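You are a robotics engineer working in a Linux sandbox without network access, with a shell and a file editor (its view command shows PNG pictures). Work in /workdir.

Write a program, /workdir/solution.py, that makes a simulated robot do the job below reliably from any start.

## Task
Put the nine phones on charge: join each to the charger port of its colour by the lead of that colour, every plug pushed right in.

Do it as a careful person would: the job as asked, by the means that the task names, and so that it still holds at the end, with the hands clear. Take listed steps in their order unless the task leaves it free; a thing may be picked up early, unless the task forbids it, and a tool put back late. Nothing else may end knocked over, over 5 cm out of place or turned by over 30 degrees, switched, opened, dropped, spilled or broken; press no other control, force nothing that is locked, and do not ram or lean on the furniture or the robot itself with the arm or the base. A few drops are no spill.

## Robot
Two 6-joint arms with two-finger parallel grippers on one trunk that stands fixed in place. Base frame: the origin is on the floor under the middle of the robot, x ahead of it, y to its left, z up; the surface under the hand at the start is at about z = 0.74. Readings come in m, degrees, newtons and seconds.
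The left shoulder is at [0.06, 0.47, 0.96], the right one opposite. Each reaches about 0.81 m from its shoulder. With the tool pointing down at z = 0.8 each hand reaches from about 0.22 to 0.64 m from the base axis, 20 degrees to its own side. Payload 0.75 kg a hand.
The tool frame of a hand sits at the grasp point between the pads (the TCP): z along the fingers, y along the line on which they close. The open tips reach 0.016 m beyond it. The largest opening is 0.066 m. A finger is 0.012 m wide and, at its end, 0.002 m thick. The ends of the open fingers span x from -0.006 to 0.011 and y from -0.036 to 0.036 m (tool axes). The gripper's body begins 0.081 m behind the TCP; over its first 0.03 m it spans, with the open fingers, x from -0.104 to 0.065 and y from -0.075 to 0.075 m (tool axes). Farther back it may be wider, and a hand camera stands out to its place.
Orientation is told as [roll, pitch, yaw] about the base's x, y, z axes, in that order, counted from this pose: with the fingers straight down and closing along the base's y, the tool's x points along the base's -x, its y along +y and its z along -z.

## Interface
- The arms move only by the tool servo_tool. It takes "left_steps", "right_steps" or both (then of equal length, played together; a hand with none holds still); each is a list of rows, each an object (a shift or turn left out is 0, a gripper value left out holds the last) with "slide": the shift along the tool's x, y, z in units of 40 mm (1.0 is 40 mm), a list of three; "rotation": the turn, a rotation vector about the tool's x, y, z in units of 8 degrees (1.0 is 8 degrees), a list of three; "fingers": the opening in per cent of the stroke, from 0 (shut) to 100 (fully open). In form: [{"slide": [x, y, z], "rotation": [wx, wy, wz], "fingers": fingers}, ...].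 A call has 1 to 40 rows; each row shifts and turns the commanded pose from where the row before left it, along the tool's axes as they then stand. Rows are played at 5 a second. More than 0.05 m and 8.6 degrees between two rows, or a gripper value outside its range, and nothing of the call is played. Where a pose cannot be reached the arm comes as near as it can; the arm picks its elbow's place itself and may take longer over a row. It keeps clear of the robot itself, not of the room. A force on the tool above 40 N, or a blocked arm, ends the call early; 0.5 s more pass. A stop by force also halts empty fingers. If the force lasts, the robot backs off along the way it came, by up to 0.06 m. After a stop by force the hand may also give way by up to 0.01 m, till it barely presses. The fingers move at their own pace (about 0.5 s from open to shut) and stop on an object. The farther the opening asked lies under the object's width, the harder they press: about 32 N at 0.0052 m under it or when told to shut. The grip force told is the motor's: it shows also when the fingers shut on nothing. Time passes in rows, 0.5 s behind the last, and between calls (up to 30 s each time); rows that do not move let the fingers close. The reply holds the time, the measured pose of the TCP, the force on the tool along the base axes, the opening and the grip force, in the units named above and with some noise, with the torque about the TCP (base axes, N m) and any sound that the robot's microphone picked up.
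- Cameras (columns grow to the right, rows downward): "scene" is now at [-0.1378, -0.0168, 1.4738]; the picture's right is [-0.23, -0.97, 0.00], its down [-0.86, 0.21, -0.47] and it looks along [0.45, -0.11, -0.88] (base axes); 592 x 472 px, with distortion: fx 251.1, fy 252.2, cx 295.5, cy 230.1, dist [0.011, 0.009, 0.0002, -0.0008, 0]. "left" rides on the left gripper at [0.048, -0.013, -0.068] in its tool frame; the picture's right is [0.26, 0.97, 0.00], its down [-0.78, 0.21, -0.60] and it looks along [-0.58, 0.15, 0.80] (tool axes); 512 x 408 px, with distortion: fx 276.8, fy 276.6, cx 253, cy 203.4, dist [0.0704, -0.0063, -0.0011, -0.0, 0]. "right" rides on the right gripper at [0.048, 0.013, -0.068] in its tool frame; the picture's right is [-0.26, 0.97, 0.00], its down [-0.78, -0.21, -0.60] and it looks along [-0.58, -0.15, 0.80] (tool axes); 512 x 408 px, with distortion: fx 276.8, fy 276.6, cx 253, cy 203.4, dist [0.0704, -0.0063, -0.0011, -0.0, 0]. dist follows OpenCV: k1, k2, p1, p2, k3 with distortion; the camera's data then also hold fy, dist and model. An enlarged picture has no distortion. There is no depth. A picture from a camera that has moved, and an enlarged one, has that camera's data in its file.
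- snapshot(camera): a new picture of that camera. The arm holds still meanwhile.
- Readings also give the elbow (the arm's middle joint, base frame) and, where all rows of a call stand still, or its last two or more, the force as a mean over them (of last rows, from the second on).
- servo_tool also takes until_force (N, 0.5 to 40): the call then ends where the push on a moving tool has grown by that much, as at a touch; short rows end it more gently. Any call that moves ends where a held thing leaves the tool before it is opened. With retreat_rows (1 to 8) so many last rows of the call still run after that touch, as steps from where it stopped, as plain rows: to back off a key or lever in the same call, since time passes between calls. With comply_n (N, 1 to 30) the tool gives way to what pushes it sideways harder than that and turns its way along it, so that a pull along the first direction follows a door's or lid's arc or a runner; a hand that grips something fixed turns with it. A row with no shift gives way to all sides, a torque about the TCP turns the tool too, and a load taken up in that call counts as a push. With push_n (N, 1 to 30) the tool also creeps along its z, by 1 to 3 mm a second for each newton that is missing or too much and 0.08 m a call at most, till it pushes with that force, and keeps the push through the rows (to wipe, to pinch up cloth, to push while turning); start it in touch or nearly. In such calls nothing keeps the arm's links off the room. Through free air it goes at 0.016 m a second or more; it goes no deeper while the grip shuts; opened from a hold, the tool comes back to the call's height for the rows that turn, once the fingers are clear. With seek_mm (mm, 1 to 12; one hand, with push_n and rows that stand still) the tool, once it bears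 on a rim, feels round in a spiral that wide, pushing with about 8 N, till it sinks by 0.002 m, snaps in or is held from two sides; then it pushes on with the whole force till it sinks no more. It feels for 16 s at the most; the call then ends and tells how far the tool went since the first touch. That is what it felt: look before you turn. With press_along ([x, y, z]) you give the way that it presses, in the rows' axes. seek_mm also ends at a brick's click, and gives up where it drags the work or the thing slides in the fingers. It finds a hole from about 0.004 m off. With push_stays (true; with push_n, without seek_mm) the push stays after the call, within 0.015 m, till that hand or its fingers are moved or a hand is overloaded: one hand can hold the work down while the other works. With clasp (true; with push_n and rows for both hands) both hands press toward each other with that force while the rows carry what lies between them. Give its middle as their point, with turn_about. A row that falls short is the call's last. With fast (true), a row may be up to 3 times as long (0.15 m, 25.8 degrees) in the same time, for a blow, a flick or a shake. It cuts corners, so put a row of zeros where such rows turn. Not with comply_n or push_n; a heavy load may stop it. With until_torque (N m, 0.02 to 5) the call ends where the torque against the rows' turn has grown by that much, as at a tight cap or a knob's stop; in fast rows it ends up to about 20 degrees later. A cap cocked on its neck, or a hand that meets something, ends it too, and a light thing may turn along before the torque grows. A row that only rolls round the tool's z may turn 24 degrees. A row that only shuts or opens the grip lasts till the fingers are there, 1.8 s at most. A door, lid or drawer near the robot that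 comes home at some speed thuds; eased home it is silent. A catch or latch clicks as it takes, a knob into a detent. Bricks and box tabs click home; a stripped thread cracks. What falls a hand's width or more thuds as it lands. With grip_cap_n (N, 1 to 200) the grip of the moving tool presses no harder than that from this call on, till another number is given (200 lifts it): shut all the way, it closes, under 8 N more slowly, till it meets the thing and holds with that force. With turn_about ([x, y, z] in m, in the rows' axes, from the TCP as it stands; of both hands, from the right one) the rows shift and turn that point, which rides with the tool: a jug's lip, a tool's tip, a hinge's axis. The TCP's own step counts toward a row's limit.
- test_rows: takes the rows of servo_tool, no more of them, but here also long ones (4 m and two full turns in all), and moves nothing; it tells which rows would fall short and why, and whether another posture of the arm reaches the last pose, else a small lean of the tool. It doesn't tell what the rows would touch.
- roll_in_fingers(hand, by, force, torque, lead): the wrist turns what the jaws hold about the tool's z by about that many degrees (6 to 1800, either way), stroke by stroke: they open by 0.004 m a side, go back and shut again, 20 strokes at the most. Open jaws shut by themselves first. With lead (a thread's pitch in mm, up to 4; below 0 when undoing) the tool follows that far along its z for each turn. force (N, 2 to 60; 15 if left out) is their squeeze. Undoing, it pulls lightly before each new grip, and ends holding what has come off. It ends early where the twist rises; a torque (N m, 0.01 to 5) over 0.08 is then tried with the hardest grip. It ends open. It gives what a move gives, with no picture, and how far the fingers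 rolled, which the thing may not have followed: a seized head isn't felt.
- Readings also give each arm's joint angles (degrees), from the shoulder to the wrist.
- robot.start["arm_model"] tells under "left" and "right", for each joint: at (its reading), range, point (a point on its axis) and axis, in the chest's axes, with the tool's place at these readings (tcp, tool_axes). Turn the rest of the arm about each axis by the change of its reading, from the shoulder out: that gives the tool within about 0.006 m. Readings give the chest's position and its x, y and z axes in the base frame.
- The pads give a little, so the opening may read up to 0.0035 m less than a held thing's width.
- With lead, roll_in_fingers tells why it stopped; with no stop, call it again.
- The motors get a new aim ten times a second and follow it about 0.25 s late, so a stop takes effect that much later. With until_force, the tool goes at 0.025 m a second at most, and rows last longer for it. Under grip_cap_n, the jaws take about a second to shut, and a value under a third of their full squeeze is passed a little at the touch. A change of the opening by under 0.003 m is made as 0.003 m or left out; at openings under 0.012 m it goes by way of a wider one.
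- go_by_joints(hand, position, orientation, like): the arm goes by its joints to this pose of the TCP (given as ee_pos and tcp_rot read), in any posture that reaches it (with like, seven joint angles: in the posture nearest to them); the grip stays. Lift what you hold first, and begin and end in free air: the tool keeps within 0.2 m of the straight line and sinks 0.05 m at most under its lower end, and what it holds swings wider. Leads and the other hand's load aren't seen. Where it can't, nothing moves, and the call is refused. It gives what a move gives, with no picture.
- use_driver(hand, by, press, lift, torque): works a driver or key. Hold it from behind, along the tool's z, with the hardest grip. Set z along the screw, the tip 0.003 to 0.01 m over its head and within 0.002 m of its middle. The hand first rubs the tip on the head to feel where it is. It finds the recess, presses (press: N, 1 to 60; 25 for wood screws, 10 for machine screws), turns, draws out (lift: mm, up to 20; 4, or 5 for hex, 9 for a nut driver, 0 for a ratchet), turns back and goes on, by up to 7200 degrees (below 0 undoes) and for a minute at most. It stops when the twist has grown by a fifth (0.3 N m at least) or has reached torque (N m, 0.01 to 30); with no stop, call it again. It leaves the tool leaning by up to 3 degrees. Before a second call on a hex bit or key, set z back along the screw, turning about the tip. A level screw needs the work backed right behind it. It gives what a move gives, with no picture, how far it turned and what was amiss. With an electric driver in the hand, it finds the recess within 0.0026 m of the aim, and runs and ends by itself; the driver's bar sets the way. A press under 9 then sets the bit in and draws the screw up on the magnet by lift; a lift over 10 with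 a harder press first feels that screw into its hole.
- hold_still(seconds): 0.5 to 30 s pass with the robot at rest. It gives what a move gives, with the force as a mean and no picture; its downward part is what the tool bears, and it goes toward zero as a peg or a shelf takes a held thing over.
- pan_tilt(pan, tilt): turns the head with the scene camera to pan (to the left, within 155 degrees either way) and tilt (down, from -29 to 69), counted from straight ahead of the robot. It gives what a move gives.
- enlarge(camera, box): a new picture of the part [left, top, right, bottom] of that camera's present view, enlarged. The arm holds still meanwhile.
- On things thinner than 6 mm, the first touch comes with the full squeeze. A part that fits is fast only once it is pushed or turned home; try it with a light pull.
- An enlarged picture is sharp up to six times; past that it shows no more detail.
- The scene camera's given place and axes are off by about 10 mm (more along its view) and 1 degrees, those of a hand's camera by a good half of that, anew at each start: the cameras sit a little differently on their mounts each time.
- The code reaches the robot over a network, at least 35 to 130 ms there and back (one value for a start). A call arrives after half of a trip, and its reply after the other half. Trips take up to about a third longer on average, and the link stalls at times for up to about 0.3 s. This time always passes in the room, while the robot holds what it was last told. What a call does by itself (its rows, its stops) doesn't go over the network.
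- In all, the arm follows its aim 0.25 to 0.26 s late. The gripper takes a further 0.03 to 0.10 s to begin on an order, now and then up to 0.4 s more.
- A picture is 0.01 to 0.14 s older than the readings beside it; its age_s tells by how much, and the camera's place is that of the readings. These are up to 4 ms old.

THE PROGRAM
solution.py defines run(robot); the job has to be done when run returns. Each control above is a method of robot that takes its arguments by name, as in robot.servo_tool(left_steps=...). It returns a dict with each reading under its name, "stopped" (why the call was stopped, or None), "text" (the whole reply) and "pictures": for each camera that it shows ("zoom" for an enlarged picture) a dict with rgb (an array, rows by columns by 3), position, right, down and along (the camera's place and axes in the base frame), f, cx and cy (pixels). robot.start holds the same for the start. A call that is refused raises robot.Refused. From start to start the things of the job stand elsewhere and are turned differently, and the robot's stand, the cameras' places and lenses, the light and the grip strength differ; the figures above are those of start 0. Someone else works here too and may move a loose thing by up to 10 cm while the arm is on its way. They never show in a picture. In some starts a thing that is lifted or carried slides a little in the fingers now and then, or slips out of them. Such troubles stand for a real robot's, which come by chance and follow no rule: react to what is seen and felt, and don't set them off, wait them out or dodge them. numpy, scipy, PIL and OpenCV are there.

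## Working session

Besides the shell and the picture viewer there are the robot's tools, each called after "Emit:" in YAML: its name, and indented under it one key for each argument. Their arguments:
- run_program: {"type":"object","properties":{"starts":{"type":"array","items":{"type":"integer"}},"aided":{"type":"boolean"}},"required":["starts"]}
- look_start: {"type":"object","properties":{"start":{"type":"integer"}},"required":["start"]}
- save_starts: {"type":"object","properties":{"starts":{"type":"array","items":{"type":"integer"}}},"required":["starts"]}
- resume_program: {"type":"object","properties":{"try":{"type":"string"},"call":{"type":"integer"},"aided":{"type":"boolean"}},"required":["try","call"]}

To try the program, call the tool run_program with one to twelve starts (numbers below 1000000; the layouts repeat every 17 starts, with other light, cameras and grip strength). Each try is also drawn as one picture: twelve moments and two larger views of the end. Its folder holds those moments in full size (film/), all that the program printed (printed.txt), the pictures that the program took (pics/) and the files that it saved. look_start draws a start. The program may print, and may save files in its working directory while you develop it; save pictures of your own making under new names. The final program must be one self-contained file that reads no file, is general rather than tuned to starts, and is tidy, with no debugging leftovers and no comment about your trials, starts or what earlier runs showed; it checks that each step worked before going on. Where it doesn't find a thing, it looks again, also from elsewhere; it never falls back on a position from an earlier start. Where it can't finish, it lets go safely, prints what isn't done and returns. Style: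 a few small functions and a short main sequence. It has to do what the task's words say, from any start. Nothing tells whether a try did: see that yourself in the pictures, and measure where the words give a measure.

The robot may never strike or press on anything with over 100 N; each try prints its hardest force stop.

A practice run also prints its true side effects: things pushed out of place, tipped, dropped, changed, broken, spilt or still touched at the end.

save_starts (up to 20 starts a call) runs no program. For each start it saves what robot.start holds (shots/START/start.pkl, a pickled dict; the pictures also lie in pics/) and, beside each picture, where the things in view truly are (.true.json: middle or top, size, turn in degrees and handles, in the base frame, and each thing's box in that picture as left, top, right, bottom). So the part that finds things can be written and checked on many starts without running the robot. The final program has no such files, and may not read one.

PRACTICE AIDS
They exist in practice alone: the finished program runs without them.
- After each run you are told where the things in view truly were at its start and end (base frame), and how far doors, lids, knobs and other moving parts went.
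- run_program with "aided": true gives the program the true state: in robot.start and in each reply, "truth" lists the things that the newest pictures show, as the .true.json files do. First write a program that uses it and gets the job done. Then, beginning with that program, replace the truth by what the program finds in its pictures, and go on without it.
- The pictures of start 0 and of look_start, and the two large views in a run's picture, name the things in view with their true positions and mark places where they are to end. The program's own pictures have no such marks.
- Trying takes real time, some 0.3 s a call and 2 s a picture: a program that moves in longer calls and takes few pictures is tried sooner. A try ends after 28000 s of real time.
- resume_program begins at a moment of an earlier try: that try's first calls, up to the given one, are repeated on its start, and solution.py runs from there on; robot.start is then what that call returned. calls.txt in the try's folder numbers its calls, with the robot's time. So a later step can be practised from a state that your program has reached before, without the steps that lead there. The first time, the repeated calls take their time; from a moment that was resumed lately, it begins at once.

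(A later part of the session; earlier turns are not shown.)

```bash
cd /workdir; wc -l src/*.py; cat build.sh; ls dev runs
```

```text
   86 src/a_geom.py
  225 src/b_arm.py
   73 src/c_model.py
  324 src/d_vision.py
   45 src/dbg.py
  100 src/e_hand.py
  266 src/f_work.py
   65 src/g_scene.py
  215 src/h_job.py
 1399 total
#!/bin/bash
# ./build.sh final | dev | path/to/experiment.py
cd /workdir
parts=$(ls src/[a-z]_*.py)
if [ "$1" = final ]; then cat $parts | grep -v '#DBG' > solution.py
elif [ "$1" = dev ]; then (cat $parts src/dbg.py; echo 'run = _wrap(run)') > solution.py
else (cat $parts src/dbg.py $1; echo 'run = _wrap(run)') > solution.py; fi
(cat $parts; echo 'def say(*a): pass'; echo 'U = np.array([1e3, 1e3, 1e3, 57.3, 57.3, 57.3])'; echo 'def note(*a, **k): pass') > dev/lib.py
python -m py_compile solution.py
dev:
a1.py
a10.py
a11.py
a12.py
a13.py
a14.py
a15.py
a16.py
a17.py
a2.py
a3.py
a4.py
a5.py
a6.py
a7.py
a8.py
a9.py
base.py
dims.py
e1.py
e10.py
e11.py
e12.py
e13.py
e2.py
e3.py
e4.py
e5.py
e6.py
e7.py
e8.py
e9.py
ed.py
kin.py
lib.py
mock.py
off.py
ortho.py
pr.py
rep.py
sfm.py
sfm2.py
show.py
sv.py
tools.py
track0.py

runs:
002_start0
003_start0
004_start0
005_start0
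005_start1
005_start2
005_start3
005_start4
005_start5
005_start6
005_start7
005_start8
006_start10
006_start11
006_start12
006_start13
006_start14
006_start15
006_start16
006_start9
007_start0
007_start17
008_start0
009_start34
010_start34
011_start34
012_start0
012_start17
013_start17
014_start17
015_start17
016_start0
017_start0
018_start0
018_start1
019_start1
019_start2
019_start3
019_start5
020_start1
020_start2
020_start3
021_start35
021_start38
021_start42
021_start47
022_start35
022_start38
022_start42
```

```bash
cd /workdir; cat src/a_geom.py src/b_arm.py src/c_model.py
```

```text
"""Join nine phones to a charger, each by the lead of its colour."""
import cv2
import numpy as np
from scipy.ndimage import map_coordinates
from scipy.optimize import least_squares
from scipy.spatial.transform import Rotation

MM = 0.001
X, Y, Z = np.eye(3)
inv, norm, rad = np.linalg.inv, np.linalg.norm, np.radians


class Trouble(Exception):
    """A step did not work out."""


# ---------------------------------------------------------------- geometry

def frame(position=(0, 0, 0), turn=(0, 0, 0)):
    """A 4x4 pose from a position and a rotation vector."""
    pose = np.eye(4)
    pose[:3, :3] = cv2.Rodrigues(np.array(turn, float))[0]
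    pose[:3, 3] = position
    return pose


def turn_of(pose):
    return cv2.Rodrigues(np.ascontiguousarray(pose[:3, :3]))[0][:, 0]


def frame_from_axes(position, axes):
    u, _, vt = np.linalg.svd(np.transpose(axes))
    pose = frame(position)
    pose[:3, :3] = u @ vt
    return pose


def apply(pose, points):
    return np.asarray(points) @ pose[:3, :3].T + pose[:3, 3]


def shifted(pose, shift):
    return frame(shift) @ pose


def between(a, b, share):
    pose = a @ frame(turn=share * turn_of(inv(a) @ b))
    pose[:3, 3] = a[:3, 3] + share * (b - a)[:3, 3]
    return pose


def heading_of(pose):
    return np.arctan2(pose[1, 0], pose[0, 0])


FINGERS_DOWN = np.diag([-1.0, 1.0, -1.0, 1.0])


def hand_pose(position, lean, heading=0.0):
    """The tool with its fingers leaning forward by `lean` degrees from straight down."""
    return frame(position, heading * Z) @ frame(turn=-rad(lean) * Y) @ FINGERS_DOWN


def difference(a, b):
    """Shift and turn from pose a to pose b, along the axes of a."""
    step = inv(a) @ b
    return np.r_[step[:3, 3], turn_of(step)]


def crossing(lines, guess):
    """The point nearest to these lines, each given by two points; the guess settles what they leave open."""
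    across = [np.eye(3) - np.outer(b - a, b - a) / norm(b - a) ** 2 for a, b in lines]
    return guess + np.linalg.solve(sum(across) + 0.002 * np.eye(3), sum(m @ (a - guess) for m, (a, _) in zip(across, lines)))


def level(pose):
    return frame(pose[:3, 3], heading_of(pose) * Z)


def grid(xs, ys, z):
    return np.stack(np.broadcast_arrays(xs[:, None], ys[None, :], z), -1)


def box_around(point, half):
    return point + np.array([[x, y, z] for x in (-1, 1) for y in (-1, 1) for z in (-1, 1)]) * half


# ---------------------------------------------------------------- arms

STROKE = 0.066
JOINTS = [0, 1, 3, 4, 5, 6]
STIFFNESS = np.array([100.0, 200.0, 215.0, 67.0, 123.0, 60.0])   # N m per radian
STICKY = np.array([1, 1, 1, 0, 0, 0])                            # joints whose friction is worth leading
SCATTER = rad([0.06, 0.12, 0.17, 0.3, 0.3, 0.3])                 # how well a joint repeats


class Chain:
    """Kinematics of one arm. The true joint angles are the motors' plus `offsets`."""

    def __init__(self, start, side):
        model = start["arm_model"][side]
        chest = frame_from_axes(start["chest position"], start["chest axes"])
        self.zero, self.offsets = rad(model["at"])[JOINTS], np.zeros(6)
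        self.low, self.high = rad(model["range"])[JOINTS].T
        self.low[2:5], self.high[3] = rad([22, -135, 9]), rad(135)   # keep off the stretched elbow and wrist
        self.points = apply(chest, model["point"])[JOINTS]
        axes = np.array(model["axis"])[JOINTS] @ chest[:3, :3].T
        self.axes = axes / norm(axes, axis=1)[:, None]
        self.tool = chest @ frame_from_axes(model["tcp"], model["tool_axes"])

    def forward(self, q):
        """The tool's pose and the Jacobian."""
        pose, axes, points = np.eye(4), [], []
        for axis, point, angle in zip(self.axes, self.points, q + self.offsets - self.zero):
            axes.append(pose[:3, :3] @ axis)
            points.append(apply(pose, point))
            joint = frame(turn=axis * angle)
            joint[:3, 3] = point - joint[:3, :3] @ point
            pose = pose @ joint
        pose = pose @ self.tool
        return pose, np.r_[np.cross(axes, pose[:3, 3] - points).T, np.transpose(axes)]

    def inverse(self, goal, q):
        """The joint angles near q that reach the goal, or None."""
        for _ in range(25):
            pose, jacobian = self.forward(q)
            error = np.r_[(goal - pose)[:3, 3], turn_of(goal @ inv(pose))]
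            step = np.linalg.solve(jacobian.T @ jacobian + 1e-6 * np.eye(6), jacobian.T @ error)
            q = q + step * min(1, 0.5 / (np.abs(step).max() + 1e-12))
            if np.abs(error).max() < 1e-4:
                return q
        return None

    def solve(self, goal):
        """The joint angles for the goal with the elbow up and the wrist bent down, or None."""
        outward = apply(goal, -0.2 * Z) - self.points[1]
        if norm(outward) > 0.63:
            return None
        bearing = np.arctan2(outward[1], outward[0])
        roll = (np.pi - np.arctan2(-goal[0, 1], goal[1, 1]) + bearing) % (2 * np.pi) - np.pi
        q = self.inverse(goal, np.r_[bearing, rad([25, 100, 0, 50]), roll])
        if q is not None and q[4] < 0:
            q = q + [0, 0, 0, np.pi, -2 * q[4], np.pi]
        return None if q is None else (q + np.pi) % (2 * np.pi) - np.pi

    def margin(self, q):
        """Degrees to the nearest limit of a joint."""
        return -90.0 if q is None else np.degrees(np.minimum(q - self.low, self.high - q).min())


class Arm:
    """One arm, with the command that it trails and the play that its joints have."""

    def __init__(self, robot, side):
        self.robot, self.side, self.sign = robot, side, 1 if side == "left" else -1
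        self.motors, self.chain = Chain(robot.start, side), Chain(robot.start, side)
        self.friction = rad([[0, 0.27], [-1.0, 0.72], [-0.45, 0.42], [0, 0], [0, 0], [0, 0]])
        self.doubt = np.array([np.diag(rad([0.3, 0.12]) ** 2)] * 6)
        self.heard = ""
        self.read(robot.start)
        self.aim = self.goal = self.q

    @property
    def pose(self):
        return self.chain.forward(self.q)[0]

    def read(self, reply):
        self.reply = reply #DBG
        turn = Rotation.from_euler("xyz", reply[self.side + "_tcp_rot"], degrees=True).as_rotvec()
        self.q = rad(reply[self.side + "_joint angles"])[JOINTS]
        self.refine(frame(reply[self.side + "_ee_pos"], turn) @ FINGERS_DOWN)
        self.width = reply[self.side + "_width"]
        self.heard += reply.get("heard") or ""

    def refine(self, reading):
        """Take the joint angles from a reading of the tool's pose, which is the finer of the two."""
        finer = self.motors.inverse(reading, self.q)
        if finer is not None and np.abs(finer - self.q).max() < rad(3):
            self.q = finer

    def anchor(self, q):
        """Give the arm an absolute command, so that it is known again."""
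        self.aim, self.goal = q + self.lead(0), q
        pose = self.motors.forward(self.aim)[0]
        angles = Rotation.from_matrix((pose @ FINGERS_DOWN)[:3, :3]).as_euler("xyz", degrees=True)
        try:
            self.read(self.robot.go_by_joints(hand=self.side, position=pose[:3, 3].tolist(), orientation=angles.tolist(),
                                              like=np.insert(np.degrees(self.aim), 2, 0).tolist()))
        except self.robot.Refused:
            say('ANCHOR REFUSED') #DBG
            self.aim = self.goal = self.q

    def rows(self, path):
        """The rows that take the command through these joint angles."""
        rows, last = [], self.motors.forward(self.aim)[0]
        for q in path:
            pose = self.motors.forward(q)[0]
            step = difference(last, pose)
            for parts in range(int(max(norm(step[:3]) / 0.049, norm(step[3:]) / rad(8.4))) + 1, 0, -1):
                stop = between(last, pose, 1 / parts)
                step, last = difference(last, stop), stop
                rows.append({"slide": (step[:3] / 0.04).tolist(), "rotation": (step[3:] / rad(8)).tolist()})
        return rows

    def play(self, path, opening=None):
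        """Send the arm through these joint angles, one per row."""
        rows = self.rows(path)
        self.aim = path[-1]
        if opening is not None:
            rows[0]["fingers"] = min(100, opening / STROKE * 100)
        for first in range(0, len(rows), 40):
            before = self.q #DBG
            reply = self.robot.servo_tool(**{self.side + "_steps": rows[first:first + 40]})
            self.read(reply)
            note('play', side=self.side, path=np.array(path), q0=before, q=self.q, t=reply['time']) #DBG
            if reply["stopped"]:
                say('STOPPED', reply["stopped"]) #DBG
                self.anchor(self.q)
                raise Trouble("the %s arm was stopped" % self.side)

    def reach(self, goal, near=None):
        q = self.chain.solve(goal) if near is None else self.chain.inverse(goal, near)
        if self.chain.margin(q) < 0.3:
            raise Trouble("a pose is out of the %s arm's reach" % self.side)
        return q

    def eased(self, pose):
        """This pose, turned as little as it takes for the joints to reach it with ease."""
        outward = pose[:2, 3] - self.chain.points[0, :2]
        easy = hand_pose(pose[:3, 3], np.interp(norm(outward), (0.25, 0.7), (0, 55)), np.arctan2(outward[1], outward[0]))
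        for share in np.linspace(0, 1, 13):
            if self.chain.margin(self.chain.solve(between(pose, easy, share))) > 4:
                break
        return between(pose, easy, share)

    def at_height(self, pose, z):
        return self.eased(shifted(pose, (z - pose[2, 3]) * Z))

    def strain(self, *poses):
        """0 if the joints reach all these poses with ease, more near their limits, infinite beyond."""
        margin = 90
        for pose in poses:
            margin = min(margin, self.chain.margin(self.chain.solve(pose)))
            if margin < 3:
                return np.inf
        return max(0, 12 - margin) / 5

    def lead(self, way):
        """How far the command has to lie from joints that are to move this way."""
        return self.friction[:, 0] + way * self.friction[:, 1]

    def learn(self, way, travel):
        """A Kalman step on each joint's sag and friction."""
        self.doubt[:, 0, 0] += (0.01 * travel + rad(0.02)) ** 2
        seen = np.c_[np.ones(6), way]
        reach = np.einsum("jab,jb->ja", self.doubt, seen)
        gain = reach / ((seen * reach).sum(1) + SCATTER ** 2)[:, None]
        gain[(way == 0) & (STICKY == 1)] = 0
        self.friction += gain * np.clip(self.aim - self.q - self.lead(way), -rad(1), rad(1))[:, None]
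        self.doubt -= gain[:, :, None] * reach[:, None, :]

    def move(self, *goals, step=0.04, opening=None):
        """Go through free air to each goal in turn; the joints take the straight way."""
        begin, path = self.q, [self.goal]
        for goal in goals:
            q, apart = self.reach(goal), difference(self.chain.forward(path[-1])[0], goal)
            count = int(max(norm(apart[:3]) / step, norm(apart[3:]) / rad(7), np.abs(q - path[-1]).max() / rad(10))) + 1
            path += list(np.linspace(path[-1], q, count + 1)[1:])
        way = np.sign(path[-1] - path[-2]) * (np.abs(path[-1] - path[-2]) > rad(0.3)) * STICKY
        self.goal = path[-1]
        self.play([q + self.lead(0) for q in path[1:-1]] + [self.goal + self.lead(way)], opening)
        if norm(difference(self.pose, goals[-1]) * [1, 1, 1, 0.2, 0.2, 0.2]) > 0.03:
            say('SHORT', np.degrees(self.q - self.goal)) #DBG
            self.anchor(self.q)
            raise Trouble("the %s arm fell short" % self.side)
        self.learn(way, np.abs(self.q - begin).max())

    def glide(self, command, rows=1):
        rows = max(rows, int(np.abs(command - self.aim).max() / rad(2)) + 1)
        self.play(list(np.linspace(self.aim, command, rows + 1)[1:]))

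    def nudge(self, goal, free=True):
        """A short, exact move."""
        self.goal = self.reach(goal, self.q)
        way = np.sign(self.goal - self.q) * (np.abs(self.goal - self.q) > rad(0.015)) * STICKY
        self.glide(self.goal + self.lead(way))
        if free:
            self.learn(way, 0)

    def bearing(self, q, way, force):
        """The command that presses from these joint angles with that force, while the tool moves this way."""
        jacobian = self.chain.forward(q)[1]
        way = np.clip(np.linalg.solve(jacobian, np.r_[way, 0, 0, 0]) / 0.3, -1, 1) * STICKY
        return q + self.lead(way) + jacobian[:3].T @ force / STIFFNESS

    def push(self, goal, along, force):
        """Bear toward the goal: the command lies as far beyond it as this force bends the joints."""
        self.goal = self.reach(goal, self.q)
        self.glide(self.bearing(self.goal, along, along * force), 2)

    def relax(self):
        """Bring the command back to where the arm is."""
        self.goal = self.q
        self.glide(self.q + self.lead(0), 3)

    def fingers(self, opening):
        """Set the opening, in metres."""
        self.play([self.aim] * 3, opening)
        if opening == 0 or abs(self.width - opening) > 2 * MM:
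            self.read(self.robot.hold_still(seconds=0.5))


# ---------------------------------------------------------------- the things

TABLE = 0.74
NAMES = ["red", "blue", "yellow", "green", "pink", "orange", "teal", "white", "purple"]
WHITE, WOOD = NAMES.index("white"), len(NAMES)
# Colours in units of the grey mat: the nine leads, then the wood.
TINTS = np.array([[1.66, 0.4, 0.33], [0.55, 0.9, 1.6], [2.04, 1.71, 0.3], [0.67, 1.3, 0.67], [2.1, 1.35, 1.55],
                  [2.0, 1.02, 0.3], [0.37, 1.12, 1.11], [2.2, 2.2, 2.15], [1.08, 0.7, 1.39], [1.35, 1.08, 0.81]])
PITCH = 0.043
SPAN = 0.045   # how far to the left of the small plug the large one comes to lie
PORT_HEIGHT = 0.021
PLATE = 0.013   # how far a charger port's coloured plate reaches below it
SHELVES = np.array([[0.041, 0, 0.034], [0.0815, 0, 0.0715]])   # from a charger port to the phone above it
# Outline of a fingertip in the tool frame, with y counted outward from the opening.
FINGER = np.array([[-17, 3.1, -14], [-6, 0, 16], [3.8, 0, 16.3], [3.8, 1.55, 16.3], [6.5, 9, 1]]) * MM
# The charger and the two shelves in the station's frame, and the robot's foot in the base frame, as boxes.
STATION = np.array([[[0, -222, -21], [33, 222, 18]], [[35, -222, -21], [250, 222, 39]], [[78, -178, 39], [250, 178, 78]]]) * MM
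FOOT = np.array([[[-0.3, -1, 0], [0.195, 1, 0.835]]])
# Points on the outside of a half-open gripper with its cameras, in the tool frame.
GRIPPER = np.array([[x, y * side, z] for side in (1, -1) for x, y, z in (
    *np.linspace((-6, 16, 16), (-25, 36, -45), 7), *np.linspace((4, 16, 16), (22, 36, -45), 7),
    *np.linspace((0, 16, 16), (0, 42, -45), 7), (-18, 75, -75), (18, 75, -75), (-18, 50, -75), (18, 50, -75),
    (-104, 25, -90), (-55, 25, -90), (65, 25, -68))]) * MM


def clearance(points, boxes):
    return norm(np.maximum(np.maximum(boxes[:, None, 0] - points, points - boxes[:, None, 1]), 0), axis=2).min()


def rounded(x, width, height, radius):
    angles = np.linspace(0, np.pi / 2, 4)
    return [[x, sy * (width / 2 - radius * (1 - np.cos(a))), sz * (height / 2 - radius * (1 - np.sin(a)))]
            for sy in (1, -1) for sz in (1, -1) for a in angles]


class Kind:
    """A kind of plug and its port. A plug's frame lies at the foot of its nose, x along the nose."""

    def __init__(self, name, body, nose, port, entered):
        self.name = name
        self.entered = entered * MM   # a tip that gets this deep under a light push has found the hole
        self.length, self.width, self.height = np.array(body) * MM
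        self.nose, nose_width, nose_height = np.array(nose) * MM
        self.port = np.array(port) * MM   # half width and half height inside the rim
        bevel = 0.25 * MM
        self.body = np.vstack([rounded(x, self.width - 2 * inset, self.height - 2 * inset, 1.8 * MM - inset) for x, inset in
                               ((0, bevel), (-bevel, 0), (bevel - self.length, 0), (-self.length, bevel))])
        self.sleeve = np.array(rounded(-self.length, 5.9 * MM, 5.9 * MM, 2.95 * MM)
                               + rounded(-self.length - 8 * MM, 4.5 * MM, 4.5 * MM, 2.25 * MM))
        self.metal = np.array(rounded(0, nose_width, nose_height, 0) + rounded(self.nose, nose_width, nose_height, 0))
        self.middle = -self.length / 2 * X
        self.box = box_around(self.middle, [self.length / 2 + 0.009, self.width / 2 + 0.003, self.height / 2 + 0.003])


LARGE = Kind("large", (21.9, 16, 8.03), (9, 12, 4.5), (6.6, 2.85), 3)
SMALL = Kind("small", (19.85, 12, 6.55), (6.5, 8.3, 2.5), (4.75, 1.83), 3)
PLUGS = [(colour, kind) for colour in reversed(range(9)) for kind in (SMALL, LARGE)]   # in the order of the work


def port_place(colour, kind):
    """A port's frame in the station's, whose origin is the charger's middle port; x leads into the port."""
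    return frame((4 - colour) * PITCH * Y + (SHELVES[colour % 2] if kind is SMALL else 0))


def lying(kind, x, y):
    """A plug flat on the table with its nose ahead, in the station's frame."""
    return frame((x, y, kind.height / 2 - PORT_HEIGHT))


def plug_name(colour, kind):
    return "the %s %s plug" % (NAMES[colour], kind.name)
```

```bash
cd /workdir; cat src/d_vision.py
```

```text
# ---------------------------------------------------------------- pictures

class Picture:
    def __init__(self, shot, pose, grey):
        self.rgb = shot["rgb"].astype(np.float32) / np.float32(grey)
        self.place(pose)
        self.focal, self.centre = shot["f"], np.array([shot["cx"], shot["cy"]])
        self.size = np.array(self.rgb.shape[1::-1])
        self.call = shot.get('call') #DBG

    def place(self, pose):
        self.pose, self.eye, self.into_camera = pose, pose[:3, 3], inv(pose)

    def project(self, points):
        local = apply(self.into_camera, points)
        return local[..., :2] / np.maximum(local[..., 2:], 1e-3) * self.focal + self.centre

    def border(self, pixels):
        """How far inside the picture the pixels lie."""
        return np.minimum(pixels, self.size - 1 - pixels).min(-1)

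    def pixels_per_mm(self, point):
        return self.focal * MM / norm(point - self.eye)


def camera_pose(shot):
    return frame_from_axes(shot["position"], [shot["right"], shot["down"], shot["along"]])


class Camera:
    def __init__(self, robot, name, shot):
        self.robot, self.name = robot, name
        self.raw = Picture(shot, np.eye(4), 1)
        self.grey = np.full(3, 100.0)

    def enlarge(self, pose, points):
        """An enlarged picture that takes in these points, the camera being at about this pose."""
        pixels = self.raw.project(apply(inv(pose), points))
        size = self.raw.size
        low, high = np.clip(pixels.min(0), 0, size), np.clip(pixels.max(0), 0, size)
        half = size / 2 * np.clip(((high - low) / size).max(), 1 / 6, 1)
        middle = np.clip((low + high) / 2, half, size - half)
        box = np.r_[middle - half, middle + half].round().astype(int).tolist()
        shot = self.robot.enlarge(camera=self.name, box=box)["pictures"]["zoom"]
        return Picture(shot, camera_pose(shot), self.grey)

    def balance(self, picture, points):
        """Take the colour of the mat at these points for grey."""
        pixels = picture.project(points)
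        u, v = pixels[picture.border(pixels) > 0].astype(int).T
        self.grey = self.grey * np.median(picture.rgb[v, u], axis=0)


def resample(image, pixels):
    pixels = pixels.astype(np.float32)
    return cv2.remap(image, pixels[..., 0], pixels[..., 1], cv2.INTER_LINEAR)


def tinted(rgb, colour):
    """How much of that colour each pixel has: 1 for the plain colour, 0 for grey or, with white, for black."""
    if colour == WHITE:
        return rgb.min(2) / np.float32(TINTS[WHITE].min())
    hue = TINTS[colour] - TINTS[colour].mean()
    other = np.cross(hue, np.ones(3) / np.sqrt(3))
    return (rgb @ np.float32(hue) - np.abs(rgb @ np.float32(other))) / np.float32(hue @ hue)


def name_colours(rgb):
    """For each pixel the index of its tint, or -1; glare may have added white to a lead's colour."""
    light = norm(rgb, axis=2) / np.sqrt(3) + 1e-6
    labels, best = np.full(light.shape, -1), np.full(light.shape, np.cos(rad(10)))
    for colour, tint in enumerate(TINTS):
        for glare in (0, 0.35, 0.8) if colour != WOOD else (0,):
            shade = tint + glare
            likeness = rgb @ np.float32(shade / norm(shade)) / (light * np.sqrt(3))
            better = (likeness > best) & (light > (0.4 * norm(shade) if glare else 0.2))
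            labels[better], best[better] = colour, likeness[better]
    around = cv2.medianBlur(np.clip(light * 80, 0, 255).astype(np.uint8), 51) / 80
    labels[(labels == WHITE) & (light < np.maximum(1.45 * around, 0.85))] = -1
    return labels


class TopView:
    """Pictures laid on a level plane at one pixel a millimetre, each pixel named by its colour."""

    def __init__(self, pictures, low, high, z):
        self.points = grid(np.arange(low[0], high[0], MM), np.arange(low[1], high[1], MM), z)
        self.eye = pictures[0].eye
        self.rgb = np.zeros(self.points.shape, np.float32)
        depth = np.zeros(self.points.shape[:2])
        for picture in pictures:
            pixels = picture.project(self.points)
            smooth = cv2.GaussianBlur(picture.rgb, (0, 0), 0.4 * max(1, picture.pixels_per_mm(self.points.mean((0, 1)))))
            better = picture.border(pixels) > depth
            self.rgb[better], depth[better] = resample(smooth, pixels)[better], picture.border(pixels)[better]
        self.seen = depth > 0
        self.labels = name_colours(self.rgb)

    def index(self, points):
        return (np.asarray(points) - self.points[0, 0])[..., :2] / MM

    def shadow(self, bodies):
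        """What these convex bodies hide."""
        mask = np.zeros(self.labels.shape, np.uint8)
        for body in bodies:
            rays = body - self.eye
            flat = self.eye + rays * (self.points[0, 0, 2] - self.eye[2]) / np.minimum(rays[:, 2:], -MM)
            cv2.fillConvexPoly(mask, cv2.convexHull(self.index(flat)[:, ::-1].round().astype(np.int32)), 1)
        return mask > 0


# ---------------------------------------------------------------- fitting outlines

def hull_samples(picture, pose, corners, spacing):
    """Points along the outline of a convex body, with their outward normals in the picture."""
    pixels = picture.project(apply(pose, corners))
    ring = cv2.convexHull(pixels.astype(np.float32), returnPoints=False)[:, 0]
    return line_samples(picture, pose, corners[np.r_[ring, ring[0]]], pixels.mean(0), spacing)


def line_samples(picture, pose, corners, inside, spacing):
    pixels = picture.project(apply(pose, corners))
    edges = np.diff(pixels, axis=0)
    lengths = norm(edges, axis=1) + 1e-9
    normals = edges[:, ::-1] * [1, -1] / lengths[:, None]
    normals *= np.sign(((pixels[:-1] - inside) * normals).sum(1))[:, None]
    ends = np.cumsum(lengths)
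    stations = np.arange(spacing / 2, ends[-1], spacing)
    edge = np.searchsorted(ends, stations)
    back = ((ends[edge] - stations) / lengths[edge])[:, None]
    return corners[edge] * back + corners[edge + 1] * (1 - back), normals[edge]


def uncovered(picture, points, covers, clearance):
    """Which points are in the picture and not behind one of the convex covers."""
    pixels = picture.project(points)
    free = picture.border(pixels) > 3
    for cover in covers:
        hull = cv2.convexHull(picture.project(cover).astype(np.float32))
        free &= np.array([cv2.pointPolygonTest(hull, (u, v), True) < -clearance for u, v in pixels.tolist()], bool)
    return free


def find_edges(image, pixels, normals, reach):
    """Along each normal, where the image falls most steeply, and how steeply."""
    steps = np.linspace(-reach, reach, 21)
    lines = pixels[:, None] + steps[:, None] * normals[:, None]
    sideways = normals[:, None, ::-1] * [1.5, -1.5]
    smooth = cv2.GaussianBlur(image, (0, 0), max(0.8, reach / 10))
    values = sum(map_coordinates(smooth, (lines + k * sideways).T[::-1], order=1, mode="nearest").T for k in (-1, 0, 1))
    fall = np.maximum(-np.gradient(values / 3, axis=1), 0)
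    peak = (fall * np.exp(-(steps / reach) ** 2)).argmax(1)
    top = fall[np.arange(len(fall)), peak]
    weight = np.maximum(fall - top[:, None] / 2, 1e-9) * (np.abs(np.arange(21) - peak[:, None]) <= 4)
    return weight @ steps / weight.sum(1), top


def fit_outline(picture, image, outline, pose, expected, spread, reaches):
    """Move a pose till its outline lies on the image's edges; returns it with the share of the outline that does.

    `spread` tells how far, along its own axes, the pose may lie from the expected one; `reaches` are in mm."""
    share = 0.0
    for reach in reaches:
        points, normals = outline(pose)
        if len(points) < 8:
            return pose, 0.0
        scale = picture.pixels_per_mm(apply(pose, points.mean(0)))
        reach = max(reach * scale, 3)
        pixels = picture.project(apply(pose, points))
        offsets, strength = find_edges(image, pixels, normals, reach)
        trust = np.minimum(1, strength / (np.percentile(strength, 70) / 2 + 1e-9)) ** 2
        jacobian = np.array([((picture.project(apply(pose @ frame(e[:3], e[3:]), points)) - pixels) * normals).sum(1)
                             for e in 1e-5 * np.eye(6)]).T / 1e-5
        drift, step, noise = difference(expected, pose), np.zeros(6), max(0.7, reach / 8)
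        for tolerance in (6, 3, 1.5, 1, 1):
            weight = trust / (1 + ((jacobian @ step - offsets) / (tolerance * noise)) ** 2) ** 2 / (3 * noise) ** 2
            step = np.linalg.solve(jacobian.T @ (jacobian * weight[:, None]) + np.diag(1 / spread ** 2),
                                   jacobian.T @ (weight * offsets) - drift / spread ** 2)
        pose = pose @ frame(step[:3], step[3:])
        share = np.mean((np.abs(jacobian @ step - offsets) < max(0.7, 0.07 * scale)) & (trust > 0.1))
    note('fit', pic=picture.call, px=picture.project(apply(pose, points)), found=pixels + offsets[:, None] * normals, share=share) #DBG
    return pose, share


def spread_of(millimetres, degrees):
    return np.r_[np.broadcast_to(millimetres, 3) * MM, rad(np.broadcast_to(degrees, 3))]


# ---------------------------------------------------------------- fingers

def finger_corners(width, side):
    return (FINGER + width / 2 * Y) * [1, side, 1]


def finger_cover(tool, width, side):
    """A convex body that hides what a finger hides."""
    upper = np.array([[-25, 5, -40], [-15, 35, -40], [13, 26, -30], [22, 8, -30]]) * MM
    return apply(tool, np.r_[finger_corners(width, side), (upper + width / 2 * Y) * [1, side, 1]])


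def fit_fingers(picture, tool, width):
    """The pose of the tool as this picture shows it."""
    def outline(pose):
        parts = []
        for side in (1, -1):
            corners = finger_corners(width, side)
            inside = picture.project(apply(pose, corners)).mean(0)
            parts.append(line_samples(picture, pose, corners, inside, 5))
        points, normals = map(np.vstack, zip(*parts))
        keep = uncovered(picture, apply(pose, points), [], 0)
        return points[keep], normals[keep]

    image = -np.log(picture.rgb.max(2) + 0.2)
    sight = (tool[:3, 3] - picture.eye) / norm(tool[:3, 3] - picture.eye)
    return max((fit_outline(picture, image, outline, shifted(tool, far * MM * sight), tool, spread_of(10, 0.4),
                            (7, 5, 3, 2, 1, 0.5)) for far in (-12, 0, 12)), key=lambda fit: fit[1])


# ---------------------------------------------------------------- plugs

def plug_template(kind, heading, sight):
    """What a plug that lies this way covers in a top view."""
    mask = np.zeros((64, 64), np.uint8)
    cable = kind.sleeve * [1, 0.7, 0.7] - 5 * MM * X
    for part in (kind.body, kind.sleeve, cable):
        points = apply(frame(turn=heading * Z), part - kind.middle)
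        flat = points[:, :2] - points[:, 2:] * sight[:2] / sight[2]
        hull = cv2.convexHull(np.round((flat[:, ::-1] / MM + 32) * 8).astype(np.int32))
        cv2.fillConvexPoly(mask, hull, 1, cv2.LINE_8, 3)
    return cv2.erode(mask, np.ones((2, 2), np.uint8)).astype(np.float32)


def station_bodies(station):
    return [apply(station, box_around((low + high) / 2, (high - low) / 2)) for low, high in STATION]


def find_plugs(view, colour, allowed):
    """Each blob of that colour, as {kind: (score, pose)}."""
    mask = ((view.labels == colour) & allowed).astype(np.uint8)
    cores = cv2.morphologyEx(mask, cv2.MORPH_OPEN, cv2.getStructuringElement(cv2.MORPH_ELLIPSE, (7, 7)))
    _, _, stats, centres = cv2.connectedComponentsWithStats(cores)
    padded, blobs = np.pad(mask, 40).astype(np.float32), []
    for area, (column, row) in zip(stats[1:, 4], centres[1:].round().astype(int)):
        if not 60 < area < 1100:
            continue
        patch, sight, blob = padded[row:row + 80, column:column + 80], view.points[row, column] - view.eye, {}
        for kind in (LARGE, SMALL):
            blob[kind] = 0, None
            for heading in rad(np.arange(-180, 180, 6)):
                template = plug_template(kind, heading, sight)
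                hits = cv2.matchTemplate(patch, template, cv2.TM_CCORR)
                near = cv2.matchTemplate(patch, cv2.dilate(template, np.ones((7, 7), np.uint8)), cv2.TM_CCORR)
                _, score, _, (dc, dr) = cv2.minMaxLoc(hits / (template.sum() + near - hits))
                if score > blob[kind][0]:
                    middle = view.points[row, column] + np.array([dr - 8, dc - 8, 0]) * MM
                    blob[kind] = score, frame(middle, heading * Z) @ frame(-kind.middle)
        blobs.append(blob)
    return blobs


def fit_plug(picture, colour, kind, pose, expected, spread, held=False):
    """Fit a plug's body and sleeve. A held one hides the far finger, whose pad dents its edge."""
    covers = picture.fingers[:1] if held else picture.fingers

    def outline(pose):
        scale = picture.pixels_per_mm(pose[:3, 3])
        parts = []
        for part, other in ((kind.body, kind.sleeve), (kind.sleeve, kind.body)):
            points, normals = hull_samples(picture, pose, part, 0.6 * scale)
            keep = uncovered(picture, apply(pose, points), covers + [apply(pose, other)], 0.4 * scale)
            keep &= points[:, 0] > -kind.length - 7.5 * MM
            if held:
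                keep &= (np.abs(points[:, 1]) < kind.width / 2 - 2 * MM) | (np.abs(points[:, 0] + 10 * MM) > 7 * MM)
            parts.append((points[keep], normals[keep]))
        return tuple(map(np.vstack, zip(*parts)))

    return fit_outline(picture, tinted(picture.rgb, colour), outline, pose, expected, spread, (3, 2, 1.2, 0.7, 0.4, 0.3))


# ---------------------------------------------------------------- ports

def find_station(pictures, low, high):
    """The station's pose, from the lower edges of the nine coloured plates, and how much of them shows."""
    view = TopView(pictures, low, high, TABLE + PORT_HEIGHT - PLATE)
    edge = np.r_[np.full((8, 30), -1 / 240), np.full((14, 30), 1 / 420)]
    plates = [cv2.filter2D((view.labels == colour).astype(np.float32), -1, edge, anchor=(15, 8)) for colour in range(9)]
    best = 0, frame()
    for heading in rad(np.arange(-12, 13)):
        steps = np.outer(4 - np.arange(9), [-np.sin(heading), np.cos(heading)]) * PITCH / MM
        score = sum(np.roll(plate, -step.round().astype(int), (0, 1)) for plate, step in zip(plates, steps)) / 9
        if score.max() > best[0]:
            best = score.max(), frame(view.points[np.unravel_index(score.argmax(), score.shape)] + PLATE * Z, heading * Z)
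    return best


def find_port(picture, colour, kind, port, reach):
    """The middle of the dark hole in that colour which lies within reach in the port's plane, or None."""
    cell, margin = 0.25 * MM, 44
    steps = np.arange(-margin - int(reach / cell), margin + int(reach / cell) + 1) * cell
    points = apply(port, steps[None, :, None] * Y + steps[:, None, None] * Z)
    patch = resample(picture.rgb, picture.project(points))
    across, up = (kind.port / cell).round().astype(int)
    paint = np.minimum(tinted(patch, colour), 1)
    bars, posts = cv2.blur(paint, (2 * across + 1, 5)), cv2.blur(paint, (5, 2 * up + 1))
    sides = np.sort([np.roll(posts, k * (across + 7), 1) for k in (1, -1)], 0)   # a finger may hide one of the two
    around = np.min([np.roll(bars, k * (up + 6), 0) for k in (1, -1)] + [0.25 * sides[0] + 0.75 * sides[1]], 0)
    inside = cv2.blur(patch.max(2) / TINTS[colour].max(), (2 * across - 1, 2 * up - 1))
    score, points = ((around - inside) / (around.clip(0) + 0.15))[margin:-margin, margin:-margin], points[margin:-margin, margin:-margin]
    best = points[np.unravel_index(score.argmax(), score.shape)]
    weight = np.maximum(score - 0.6 * score.max(), 0) * (norm(points - best, axis=2) < 3 * MM)
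    find_port.score = score.max() #DBG
    return np.tensordot(weight, points) / weight.sum() if score.max() > 0.2 else None


def fit_port(picture, kind, pose, expected, spread, covers):
    """Fit the inner edge of a port's rim."""
    def outline(pose):
        scale = picture.pixels_per_mm(pose[:3, 3])
        points, normals = hull_samples(picture, pose, np.array(rounded(0, *2 * kind.port, 0)), max(3, 0.5 * scale))
        keep = uncovered(picture, apply(pose, points), covers, 0.7 * scale)
        return points[keep], normals[keep]

    return fit_outline(picture, -picture.rgb.min(2), outline, pose, expected, spread, (1, 0.7, 0.5, 0.4))
```

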